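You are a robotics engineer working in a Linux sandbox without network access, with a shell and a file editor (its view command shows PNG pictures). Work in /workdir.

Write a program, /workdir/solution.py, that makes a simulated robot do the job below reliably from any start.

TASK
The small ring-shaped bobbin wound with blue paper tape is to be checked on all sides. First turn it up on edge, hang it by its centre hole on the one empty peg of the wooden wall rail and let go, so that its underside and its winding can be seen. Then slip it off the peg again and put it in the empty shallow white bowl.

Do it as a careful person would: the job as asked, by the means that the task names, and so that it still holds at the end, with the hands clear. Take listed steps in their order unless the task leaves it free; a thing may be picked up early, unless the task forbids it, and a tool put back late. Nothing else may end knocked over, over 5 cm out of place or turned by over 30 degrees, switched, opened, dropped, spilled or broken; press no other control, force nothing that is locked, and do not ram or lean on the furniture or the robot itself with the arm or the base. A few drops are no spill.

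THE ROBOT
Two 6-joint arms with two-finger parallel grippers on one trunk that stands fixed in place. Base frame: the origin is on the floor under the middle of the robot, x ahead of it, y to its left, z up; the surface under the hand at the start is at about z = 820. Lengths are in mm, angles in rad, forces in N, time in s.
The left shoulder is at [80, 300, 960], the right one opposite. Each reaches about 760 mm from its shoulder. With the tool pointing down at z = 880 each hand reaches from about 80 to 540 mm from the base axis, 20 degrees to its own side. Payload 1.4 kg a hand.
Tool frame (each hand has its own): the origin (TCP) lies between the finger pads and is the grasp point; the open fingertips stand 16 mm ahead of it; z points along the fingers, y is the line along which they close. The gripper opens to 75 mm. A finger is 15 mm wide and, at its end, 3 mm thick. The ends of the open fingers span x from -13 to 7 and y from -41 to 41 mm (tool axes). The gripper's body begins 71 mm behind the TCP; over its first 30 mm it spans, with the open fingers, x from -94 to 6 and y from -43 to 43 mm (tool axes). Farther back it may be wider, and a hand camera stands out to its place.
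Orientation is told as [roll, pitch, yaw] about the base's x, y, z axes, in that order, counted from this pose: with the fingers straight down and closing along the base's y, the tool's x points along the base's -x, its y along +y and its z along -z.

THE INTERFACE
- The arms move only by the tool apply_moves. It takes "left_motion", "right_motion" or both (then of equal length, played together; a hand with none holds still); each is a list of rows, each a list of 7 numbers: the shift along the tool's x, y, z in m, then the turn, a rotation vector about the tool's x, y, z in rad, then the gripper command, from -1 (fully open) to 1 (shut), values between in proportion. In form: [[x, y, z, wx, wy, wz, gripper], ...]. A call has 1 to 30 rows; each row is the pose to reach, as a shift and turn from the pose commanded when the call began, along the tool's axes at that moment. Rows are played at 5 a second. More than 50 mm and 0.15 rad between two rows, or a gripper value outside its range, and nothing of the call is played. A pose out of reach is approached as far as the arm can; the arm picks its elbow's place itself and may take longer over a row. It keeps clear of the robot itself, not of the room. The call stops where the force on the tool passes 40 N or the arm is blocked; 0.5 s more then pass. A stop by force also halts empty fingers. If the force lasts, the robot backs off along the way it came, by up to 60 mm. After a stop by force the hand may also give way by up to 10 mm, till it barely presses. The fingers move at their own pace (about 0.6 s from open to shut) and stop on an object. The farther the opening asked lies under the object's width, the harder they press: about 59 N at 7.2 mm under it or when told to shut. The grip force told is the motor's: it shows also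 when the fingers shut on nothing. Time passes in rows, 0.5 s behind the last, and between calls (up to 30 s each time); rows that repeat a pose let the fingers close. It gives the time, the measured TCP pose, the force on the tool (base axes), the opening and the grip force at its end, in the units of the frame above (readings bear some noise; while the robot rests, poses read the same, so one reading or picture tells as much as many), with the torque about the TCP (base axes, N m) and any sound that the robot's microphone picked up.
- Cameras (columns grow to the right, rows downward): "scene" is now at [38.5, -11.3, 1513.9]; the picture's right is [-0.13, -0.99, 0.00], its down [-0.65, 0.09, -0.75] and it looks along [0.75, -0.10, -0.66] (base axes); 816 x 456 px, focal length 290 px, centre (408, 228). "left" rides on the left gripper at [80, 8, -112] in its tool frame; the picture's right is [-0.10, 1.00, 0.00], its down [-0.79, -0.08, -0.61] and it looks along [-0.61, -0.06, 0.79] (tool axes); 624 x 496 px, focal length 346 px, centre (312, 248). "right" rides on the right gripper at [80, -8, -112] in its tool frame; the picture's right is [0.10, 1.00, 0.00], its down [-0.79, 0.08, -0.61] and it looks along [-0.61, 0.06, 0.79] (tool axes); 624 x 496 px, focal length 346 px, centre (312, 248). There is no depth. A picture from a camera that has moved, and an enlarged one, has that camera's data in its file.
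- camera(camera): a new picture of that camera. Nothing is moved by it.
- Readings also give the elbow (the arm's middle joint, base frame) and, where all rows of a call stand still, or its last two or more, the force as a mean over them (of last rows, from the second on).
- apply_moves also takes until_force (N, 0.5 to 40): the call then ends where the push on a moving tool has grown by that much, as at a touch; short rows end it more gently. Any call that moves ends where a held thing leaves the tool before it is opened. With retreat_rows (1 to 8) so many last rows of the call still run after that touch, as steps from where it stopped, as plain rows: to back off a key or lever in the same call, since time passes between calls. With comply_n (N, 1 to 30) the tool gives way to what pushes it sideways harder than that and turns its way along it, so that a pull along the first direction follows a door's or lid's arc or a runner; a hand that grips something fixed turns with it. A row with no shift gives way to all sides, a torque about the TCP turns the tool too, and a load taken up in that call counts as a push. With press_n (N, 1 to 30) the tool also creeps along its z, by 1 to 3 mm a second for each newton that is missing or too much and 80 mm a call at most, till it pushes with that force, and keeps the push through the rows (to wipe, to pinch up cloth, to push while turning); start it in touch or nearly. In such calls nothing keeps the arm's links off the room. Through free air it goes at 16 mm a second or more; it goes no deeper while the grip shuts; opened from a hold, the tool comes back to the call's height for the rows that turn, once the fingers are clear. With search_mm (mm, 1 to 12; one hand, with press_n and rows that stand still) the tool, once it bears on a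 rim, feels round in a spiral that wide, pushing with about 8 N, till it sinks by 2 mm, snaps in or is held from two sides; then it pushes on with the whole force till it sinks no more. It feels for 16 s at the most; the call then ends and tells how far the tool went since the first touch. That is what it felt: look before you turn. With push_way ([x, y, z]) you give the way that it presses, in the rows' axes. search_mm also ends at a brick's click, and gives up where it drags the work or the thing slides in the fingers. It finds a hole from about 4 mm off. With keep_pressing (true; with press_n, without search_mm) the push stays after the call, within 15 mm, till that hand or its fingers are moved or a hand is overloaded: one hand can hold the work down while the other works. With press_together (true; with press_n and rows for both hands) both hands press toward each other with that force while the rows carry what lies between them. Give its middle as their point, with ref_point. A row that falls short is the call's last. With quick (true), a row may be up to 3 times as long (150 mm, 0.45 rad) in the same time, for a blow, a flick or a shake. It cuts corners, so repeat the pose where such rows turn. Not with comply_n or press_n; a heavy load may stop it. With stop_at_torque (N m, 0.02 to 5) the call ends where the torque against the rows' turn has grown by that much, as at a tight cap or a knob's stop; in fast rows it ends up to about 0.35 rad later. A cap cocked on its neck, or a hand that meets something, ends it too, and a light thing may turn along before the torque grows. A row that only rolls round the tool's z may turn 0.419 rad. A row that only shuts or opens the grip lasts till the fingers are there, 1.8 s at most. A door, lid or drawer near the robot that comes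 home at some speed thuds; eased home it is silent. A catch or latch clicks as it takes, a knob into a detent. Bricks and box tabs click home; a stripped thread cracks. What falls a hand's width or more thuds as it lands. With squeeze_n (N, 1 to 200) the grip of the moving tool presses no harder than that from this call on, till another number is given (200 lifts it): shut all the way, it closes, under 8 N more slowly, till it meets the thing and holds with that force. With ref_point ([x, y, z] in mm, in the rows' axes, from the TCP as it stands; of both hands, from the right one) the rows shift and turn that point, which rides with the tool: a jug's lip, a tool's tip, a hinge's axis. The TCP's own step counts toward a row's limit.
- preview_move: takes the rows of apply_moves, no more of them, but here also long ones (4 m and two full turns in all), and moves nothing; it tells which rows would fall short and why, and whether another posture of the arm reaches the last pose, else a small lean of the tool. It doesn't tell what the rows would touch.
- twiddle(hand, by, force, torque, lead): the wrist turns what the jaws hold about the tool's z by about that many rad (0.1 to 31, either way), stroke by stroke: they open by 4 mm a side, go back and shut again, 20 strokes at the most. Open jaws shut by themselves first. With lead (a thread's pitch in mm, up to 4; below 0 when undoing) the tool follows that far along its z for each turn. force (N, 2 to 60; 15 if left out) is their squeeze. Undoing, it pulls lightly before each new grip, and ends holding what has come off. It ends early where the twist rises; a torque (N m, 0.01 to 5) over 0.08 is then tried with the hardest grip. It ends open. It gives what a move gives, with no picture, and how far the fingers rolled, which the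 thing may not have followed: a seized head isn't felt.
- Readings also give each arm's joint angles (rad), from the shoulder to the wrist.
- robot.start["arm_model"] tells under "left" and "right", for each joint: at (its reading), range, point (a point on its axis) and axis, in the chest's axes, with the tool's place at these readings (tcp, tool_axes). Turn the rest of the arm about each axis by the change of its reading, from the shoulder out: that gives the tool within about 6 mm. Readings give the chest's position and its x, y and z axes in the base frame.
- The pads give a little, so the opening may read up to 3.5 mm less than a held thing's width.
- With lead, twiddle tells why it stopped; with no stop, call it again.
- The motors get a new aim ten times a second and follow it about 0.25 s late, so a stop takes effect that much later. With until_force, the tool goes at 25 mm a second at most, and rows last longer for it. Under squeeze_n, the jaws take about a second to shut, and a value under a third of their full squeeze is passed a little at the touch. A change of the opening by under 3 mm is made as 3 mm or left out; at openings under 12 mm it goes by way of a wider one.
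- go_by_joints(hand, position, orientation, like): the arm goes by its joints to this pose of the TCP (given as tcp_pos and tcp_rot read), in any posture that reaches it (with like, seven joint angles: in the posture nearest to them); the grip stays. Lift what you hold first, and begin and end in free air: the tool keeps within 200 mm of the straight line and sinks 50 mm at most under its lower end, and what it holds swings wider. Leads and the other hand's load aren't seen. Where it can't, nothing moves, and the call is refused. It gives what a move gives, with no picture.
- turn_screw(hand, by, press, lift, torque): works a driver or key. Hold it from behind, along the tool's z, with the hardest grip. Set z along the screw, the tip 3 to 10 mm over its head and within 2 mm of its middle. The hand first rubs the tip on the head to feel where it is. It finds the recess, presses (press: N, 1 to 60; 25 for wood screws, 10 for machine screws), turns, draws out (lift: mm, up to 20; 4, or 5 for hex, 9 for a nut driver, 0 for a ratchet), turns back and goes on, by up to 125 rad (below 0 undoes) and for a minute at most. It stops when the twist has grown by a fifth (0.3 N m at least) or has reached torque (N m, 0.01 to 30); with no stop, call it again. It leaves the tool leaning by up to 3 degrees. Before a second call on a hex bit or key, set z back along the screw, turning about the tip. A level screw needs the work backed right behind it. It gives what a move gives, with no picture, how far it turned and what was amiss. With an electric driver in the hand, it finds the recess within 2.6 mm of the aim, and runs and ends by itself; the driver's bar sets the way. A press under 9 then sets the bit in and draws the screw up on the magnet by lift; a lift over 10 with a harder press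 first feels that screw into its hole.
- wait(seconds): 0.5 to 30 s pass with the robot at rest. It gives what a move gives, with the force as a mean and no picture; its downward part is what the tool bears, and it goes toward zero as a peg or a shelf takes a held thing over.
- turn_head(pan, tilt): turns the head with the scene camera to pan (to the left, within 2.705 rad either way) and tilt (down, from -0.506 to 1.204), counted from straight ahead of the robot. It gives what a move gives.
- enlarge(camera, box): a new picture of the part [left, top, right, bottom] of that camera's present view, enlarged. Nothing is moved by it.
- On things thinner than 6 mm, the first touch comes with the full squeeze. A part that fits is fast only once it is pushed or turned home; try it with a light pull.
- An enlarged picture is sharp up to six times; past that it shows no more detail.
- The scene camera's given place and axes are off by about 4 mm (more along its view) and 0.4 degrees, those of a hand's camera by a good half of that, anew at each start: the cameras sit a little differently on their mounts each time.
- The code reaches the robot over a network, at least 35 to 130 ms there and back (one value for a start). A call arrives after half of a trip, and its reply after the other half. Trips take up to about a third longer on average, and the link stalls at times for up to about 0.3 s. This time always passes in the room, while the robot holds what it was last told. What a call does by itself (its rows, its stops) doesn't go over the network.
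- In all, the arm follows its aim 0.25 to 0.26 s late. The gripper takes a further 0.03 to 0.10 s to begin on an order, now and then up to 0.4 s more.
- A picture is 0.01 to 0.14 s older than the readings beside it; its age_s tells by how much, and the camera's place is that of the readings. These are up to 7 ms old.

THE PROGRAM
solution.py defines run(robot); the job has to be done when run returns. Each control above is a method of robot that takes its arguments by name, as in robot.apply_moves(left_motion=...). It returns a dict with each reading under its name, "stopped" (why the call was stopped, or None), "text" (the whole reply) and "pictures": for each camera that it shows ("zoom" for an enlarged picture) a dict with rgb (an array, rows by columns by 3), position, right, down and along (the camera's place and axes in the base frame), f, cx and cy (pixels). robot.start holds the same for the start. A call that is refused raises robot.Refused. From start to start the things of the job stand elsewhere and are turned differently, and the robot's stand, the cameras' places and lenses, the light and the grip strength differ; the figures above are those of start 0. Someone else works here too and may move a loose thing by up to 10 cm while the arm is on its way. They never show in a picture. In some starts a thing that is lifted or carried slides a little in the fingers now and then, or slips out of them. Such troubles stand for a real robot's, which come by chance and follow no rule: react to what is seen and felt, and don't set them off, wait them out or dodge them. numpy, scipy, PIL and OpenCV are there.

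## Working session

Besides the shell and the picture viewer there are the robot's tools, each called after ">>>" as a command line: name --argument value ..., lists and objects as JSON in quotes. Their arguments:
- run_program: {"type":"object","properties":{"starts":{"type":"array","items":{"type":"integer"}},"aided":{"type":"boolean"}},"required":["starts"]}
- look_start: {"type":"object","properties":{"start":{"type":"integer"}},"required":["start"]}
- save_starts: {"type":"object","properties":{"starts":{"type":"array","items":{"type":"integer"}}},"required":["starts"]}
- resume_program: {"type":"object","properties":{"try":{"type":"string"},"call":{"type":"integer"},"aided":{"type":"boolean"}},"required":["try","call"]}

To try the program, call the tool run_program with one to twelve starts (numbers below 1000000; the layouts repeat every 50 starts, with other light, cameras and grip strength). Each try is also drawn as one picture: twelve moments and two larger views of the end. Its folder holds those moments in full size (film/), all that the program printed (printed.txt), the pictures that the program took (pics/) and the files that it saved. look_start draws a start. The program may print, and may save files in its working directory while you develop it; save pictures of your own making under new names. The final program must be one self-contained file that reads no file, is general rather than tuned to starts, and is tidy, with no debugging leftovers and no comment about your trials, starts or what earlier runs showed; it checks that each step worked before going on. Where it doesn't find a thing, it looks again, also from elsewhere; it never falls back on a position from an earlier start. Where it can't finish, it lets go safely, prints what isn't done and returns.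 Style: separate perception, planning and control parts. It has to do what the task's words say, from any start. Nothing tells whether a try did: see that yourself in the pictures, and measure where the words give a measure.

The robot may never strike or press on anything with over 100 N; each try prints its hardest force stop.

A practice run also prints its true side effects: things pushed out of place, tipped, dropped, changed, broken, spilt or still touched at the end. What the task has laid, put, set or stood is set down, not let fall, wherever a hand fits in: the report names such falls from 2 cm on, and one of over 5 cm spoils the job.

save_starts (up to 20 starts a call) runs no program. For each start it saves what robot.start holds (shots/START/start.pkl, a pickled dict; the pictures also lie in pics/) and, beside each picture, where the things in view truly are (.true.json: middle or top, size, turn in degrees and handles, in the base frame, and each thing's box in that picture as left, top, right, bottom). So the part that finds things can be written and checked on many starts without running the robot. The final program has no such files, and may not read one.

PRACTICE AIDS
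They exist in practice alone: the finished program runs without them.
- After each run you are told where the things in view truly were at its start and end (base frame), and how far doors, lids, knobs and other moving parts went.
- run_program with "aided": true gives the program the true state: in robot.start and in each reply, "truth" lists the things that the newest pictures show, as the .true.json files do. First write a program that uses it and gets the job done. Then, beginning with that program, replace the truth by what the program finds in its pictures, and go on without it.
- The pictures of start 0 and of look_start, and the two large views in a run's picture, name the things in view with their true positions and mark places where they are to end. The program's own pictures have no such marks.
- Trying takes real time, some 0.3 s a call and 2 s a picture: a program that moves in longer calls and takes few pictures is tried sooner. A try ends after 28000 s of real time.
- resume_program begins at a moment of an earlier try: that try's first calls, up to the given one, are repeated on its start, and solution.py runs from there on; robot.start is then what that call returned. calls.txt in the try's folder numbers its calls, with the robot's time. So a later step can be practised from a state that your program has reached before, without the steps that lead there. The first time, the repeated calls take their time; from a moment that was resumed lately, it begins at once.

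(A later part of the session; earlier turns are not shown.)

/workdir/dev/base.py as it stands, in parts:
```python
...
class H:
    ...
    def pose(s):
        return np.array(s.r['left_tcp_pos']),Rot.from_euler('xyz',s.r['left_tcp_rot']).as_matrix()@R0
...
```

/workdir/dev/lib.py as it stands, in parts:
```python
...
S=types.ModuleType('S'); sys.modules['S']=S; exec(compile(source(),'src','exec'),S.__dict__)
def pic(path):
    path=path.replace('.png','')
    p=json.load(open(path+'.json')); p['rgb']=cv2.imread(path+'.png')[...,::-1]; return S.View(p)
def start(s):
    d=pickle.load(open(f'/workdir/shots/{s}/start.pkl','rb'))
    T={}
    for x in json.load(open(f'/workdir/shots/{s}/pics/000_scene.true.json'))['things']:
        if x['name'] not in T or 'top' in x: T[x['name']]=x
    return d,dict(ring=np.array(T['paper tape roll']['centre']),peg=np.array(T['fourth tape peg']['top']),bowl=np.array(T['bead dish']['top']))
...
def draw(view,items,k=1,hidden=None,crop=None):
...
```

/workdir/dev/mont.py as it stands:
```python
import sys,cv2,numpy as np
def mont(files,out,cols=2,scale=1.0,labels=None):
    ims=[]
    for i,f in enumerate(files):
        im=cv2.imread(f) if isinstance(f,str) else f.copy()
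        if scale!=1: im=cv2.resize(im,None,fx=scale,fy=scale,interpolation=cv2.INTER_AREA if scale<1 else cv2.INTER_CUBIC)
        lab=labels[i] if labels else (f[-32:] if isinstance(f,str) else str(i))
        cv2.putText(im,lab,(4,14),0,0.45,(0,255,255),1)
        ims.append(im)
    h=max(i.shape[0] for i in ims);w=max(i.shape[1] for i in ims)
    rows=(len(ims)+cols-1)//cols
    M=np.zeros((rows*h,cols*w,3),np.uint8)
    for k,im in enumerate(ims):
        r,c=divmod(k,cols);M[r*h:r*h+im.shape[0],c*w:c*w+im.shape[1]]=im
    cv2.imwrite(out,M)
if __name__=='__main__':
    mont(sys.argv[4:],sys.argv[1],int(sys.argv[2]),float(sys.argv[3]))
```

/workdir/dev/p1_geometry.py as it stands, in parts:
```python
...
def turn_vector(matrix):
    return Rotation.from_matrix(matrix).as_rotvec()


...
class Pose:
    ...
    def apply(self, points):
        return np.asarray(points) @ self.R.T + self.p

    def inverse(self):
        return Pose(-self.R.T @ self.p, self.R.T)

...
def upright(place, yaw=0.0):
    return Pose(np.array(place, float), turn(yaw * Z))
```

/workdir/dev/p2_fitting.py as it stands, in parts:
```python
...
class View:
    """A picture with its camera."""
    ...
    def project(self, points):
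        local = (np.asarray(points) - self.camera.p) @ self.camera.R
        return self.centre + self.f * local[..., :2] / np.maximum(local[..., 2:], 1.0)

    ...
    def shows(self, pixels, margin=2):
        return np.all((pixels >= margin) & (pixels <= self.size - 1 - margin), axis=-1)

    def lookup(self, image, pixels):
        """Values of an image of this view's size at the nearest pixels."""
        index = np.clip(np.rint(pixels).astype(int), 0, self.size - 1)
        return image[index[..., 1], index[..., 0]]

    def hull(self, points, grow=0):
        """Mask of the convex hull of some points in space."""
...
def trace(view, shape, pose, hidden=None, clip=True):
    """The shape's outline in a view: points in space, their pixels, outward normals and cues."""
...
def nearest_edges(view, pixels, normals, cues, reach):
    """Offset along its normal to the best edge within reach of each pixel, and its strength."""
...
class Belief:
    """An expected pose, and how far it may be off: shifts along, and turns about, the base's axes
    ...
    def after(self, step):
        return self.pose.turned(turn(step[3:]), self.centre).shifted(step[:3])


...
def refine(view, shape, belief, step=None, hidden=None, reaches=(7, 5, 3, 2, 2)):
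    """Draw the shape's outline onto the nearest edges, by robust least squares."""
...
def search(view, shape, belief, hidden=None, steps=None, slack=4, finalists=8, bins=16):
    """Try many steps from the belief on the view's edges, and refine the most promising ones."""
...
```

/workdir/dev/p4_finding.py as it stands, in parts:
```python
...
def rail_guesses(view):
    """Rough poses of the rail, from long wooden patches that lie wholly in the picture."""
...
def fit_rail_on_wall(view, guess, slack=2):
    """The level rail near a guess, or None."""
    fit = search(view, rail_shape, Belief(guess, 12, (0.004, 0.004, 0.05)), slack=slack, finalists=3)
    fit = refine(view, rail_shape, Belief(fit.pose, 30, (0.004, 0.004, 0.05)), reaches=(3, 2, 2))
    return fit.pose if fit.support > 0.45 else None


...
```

```bash
cd /workdir/dev; cat > t_peg.py <<'E'
from lib import *
ims=[]
for s in (10,13,14,20,21,30):
    d,T=start(s);v=S.View(d['pictures']['scene'])
    f=S.fit_rail_on_wall(v,S.rail_guesses(v)[0])
    u=v.project(f.p).astype(int)
    col=np.hypot(v.coolness,2*v.greenness)
    a=draw(v,[],1)[u[1]-25:u[1]+35,u[0]-100:u[0]+100]
    b=cv2.cvtColor(np.clip(col*400,0,255).astype(np.uint8),cv2.COLOR_GRAY2BGR)[u[1]-25:u[1]+35,u[0]-100:u[0]+100]
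    ims.append(np.vstack([a,b]))
    print(s,[np.round(np.sort(col[v.hull(f.apply([[x,p+y,z] for x in (-55,-15) for y in (-18,18) for z in (-34,5)]))])[[0,-1]],2) for p in S.PEG_PLACES])
mont(ims,'../view/a.png',3,2.5)
E
python3 t_peg.py
cat > t_dims.py <<'E'
from lib import *
from scipy.optimize import least_squares
def joint(items,setp,m,msig,its=4):
    """items: (view, shape name, belief, hidden)"""
    m=np.array(m,float);m0=m.copy();setp(m)
    F=[S.search(v,sh,b,h) for v,sh,b,h in items]
    for it in range(its):
        obs=[];steps=[]
        for (v,sh,b,h),f in zip(items,F):
            eye=f.pose.inverse().apply(v.camera.p);o=sh(eye)
            px=v.project(f.pose.apply(o.points));keep=v.shows(px)
            if h is not None: keep&=~v.lookup(h,px)
            _,px,n,c=S.trace(v,sh,f.pose,h);off,st=S.nearest_edges(v,px,n,c,4 if it<2 else 2)
            obs.append((eye,keep,px+off[:,None]*n,n,st))
            w=S.turn_vector(f.pose.R@b.pose.R.T);steps.append(np.r_[f.pose.p-b.after(np.r_[0,0,0,w]).p,w])
        k=len(m)
        def res(x):
            setp(x[:k]);r=[(x[:k]-m0)/msig]
            for i,((v,sh,b,h),(eye,keep,q,n,st)) in enumerate(zip(items,obs)):
                e=x[k+6*i:k+6*i+6]; P=sh(eye).points
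                if len(P)!=len(keep): P=np.resize(P,(len(keep),3))
                d=((v.project(b.after(e).apply(P[keep]))-q)*n).sum(1)
                r+=[np.sign(d)*np.sqrt(np.log1p(d*d))*st,e/b.spread]
            return np.concatenate(r)
        x=least_squares(res,np.r_[m,np.ravel(steps)],x_scale='jac',max_nfev=10).x;m=x[:k];setp(m)
        F=[S.refine(v,sh,b,x[k+6*i:k+6*i+6],h,reaches=(2,)) for i,(v,sh,b,h) in enumerate(items)]
        print(m,np.array([f.support for f in F]))
    print(x[k:].reshape(-1,6)*[1,1,1,57.3,57.3,57.3])
    return F
def set_rail(m):
    S.BOARD_HALF_LENGTH,S.BOARD_HALF_HEIGHT,S.BOARD_THICKNESS=m[:3];S.PEG_PLACES=tuple(m[3]*np.array([-1.5,-.5,.5,1.5]));S.PEG_RADIUS=m[4]
    S.PEG_BEND=np.array([m[5],0,m[6]]);S.PEG_TIP=np.array([m[7],0,m[8]])
def set_ring(m): S.BOBBIN_RADIUS,S.BOBBIN_HALF_WIDTH,S.CORE_RADIUS=m
def set_bowl(m): S.BOWL_RADIUS,S.BOWL_RIM_WIDTH=m
if __name__=='__main__':
    A='../runs/004_start0/pics/';B='../runs/005_start3/pics/'
    items=[]
    for f,g in ((A+'007_zoom',(700,295,1119)),(A+'003_zoom',(700,295,1119)),(A+'002_zoom',(700,295,1119)),(B+'038_zoom',(750,345,1119)),(B+'037_left',(750,345,1119)),(B+'041_left',(750,345,1119)),(B+'045_left',(750,345,1119))):
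        v=pic(f);hand='left' in f
        items.append((v,S.rail_shape,S.Belief(S.upright(np.add(g,[34,165,-4])),8 if hand else 3,.07 if hand else .006,v.camera.p),None))
    F=joint(items,set_rail,[220,25,15,110,4,-66,0,-80,8],np.full(9,5.))
    mont([draw(it[0],[(it[1],f.pose)],1,crop=20) for it,f in zip(items,F)],'../view/b.png',2)
    items=[(pic(A+'001_zoom'),S.bobbin_shape,S.Belief(S.upright([435,49,827.5]),3,.006,pic(A+'001_zoom').camera.p),None),(pic(B+'015_zoom'),S.bobbin_shape,S.Belief(S.upright([469,87,827.5]),3,.006,pic(B+'015_zoom').camera.p),None)]
    for n in ('008','011','013'):
        v=pic(B+n+'_left');items.append((v,S.bobbin_shape,S.Belief(S.upright([469,87,827.5]),8,.07,v.camera.p),None))
    joint(items,set_ring,[22.5,7.5,17.2],np.full(3,2.))
E
python3 t_dims.py
```

```text
10 [array([0.  , 0.71], dtype=float32), array([0.  , 0.76], dtype=float32), array([0.  , 0.66], dtype=float32), array([0.  , 0.58], dtype=float32)]
13 [array([0.  , 0.67], dtype=float32), array([0.01, 0.76], dtype=float32), array([0.01, 0.68], dtype=float32), array([0.  , 0.51], dtype=float32)]
14 [array([0.  , 0.62], dtype=float32), array([0.  , 0.76], dtype=float32), array([0.  , 0.72], dtype=float32), array([0.  , 0.66], dtype=float32)]
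20 [array([0.  , 0.67], dtype=float32), array([0.  , 0.77], dtype=float32), array([0. , 0.7], dtype=float32), array([0.  , 0.59], dtype=float32)]
21 [array([0.  , 0.64], dtype=float32), array([0.  , 0.83], dtype=float32), array([0.01, 0.69], dtype=float32), array([0.03, 0.56], dtype=float32)]
30 [array([0.  , 0.62], dtype=float32), array([0.  , 0.81], dtype=float32), array([0.  , 0.72], dtype=float32), array([0.  , 0.57], dtype=float32)]
[220.04  24.88  12.02 110.19   3.83 -69.97   0.01 -81.91   7.87] [0.89 0.88 0.91 0.86 0.91 0.89 0.9 ]
[219.97  24.75  12.49 110.2    3.82 -69.9    0.04 -81.77   7.91] [0.88 0.88 0.91 0.86 0.91 0.89 0.9 ]
[219.95  24.76  12.44 110.19   3.81 -69.93   0.06 -81.82   7.94] [0.88 0.88 0.91 0.86 0.91 0.89 0.89]
[219.95  24.76  12.44 110.19   3.81 -69.93   0.06 -81.83   7.94] [0.88 0.88 0.91 0.86 0.91 0.89 0.89]
[[-2.69 -0.84  0.42 -0.21  0.03  0.39]
 [ 0.5   0.52  0.23  0.07  0.17  0.54]
 [-2.89  2.19  2.   -0.05  0.15  0.35]
 [ 2.29  1.4  -0.82 -0.19 -0.31 -0.09]
 [ 8.14  3.64 -6.67  4.55  1.3   2.8 ]
 [ 7.16  4.56 -6.02  4.75  1.28  2.68]
 [ 8.09  6.08 -6.51  4.5   1.15  3.03]]
[22.97  7.48 17.62] [0.93 0.96 0.97 0.97 0.97]
[22.97  7.48 17.62] [0.93 0.96 0.97 0.97 0.97]
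[22.97  7.48 17.62] [0.93 0.96 0.97 0.97 0.97]
[22.97  7.48 17.62] [0.93 0.96 0.97 0.97 0.97]
[[-2.86  1.02  2.49  0.11  0.28  0.13]
 [ 3.28 -0.44 -1.69 -0.05 -0.25 -0.09]
 [ 1.91 -2.43  0.5   2.96 -0.61 -0.51]
 [ 2.85 -2.8   0.4   2.88 -0.43 -0.44]
 [ 3.52 -2.84  0.78  2.87 -0.32 -0.25]]
```

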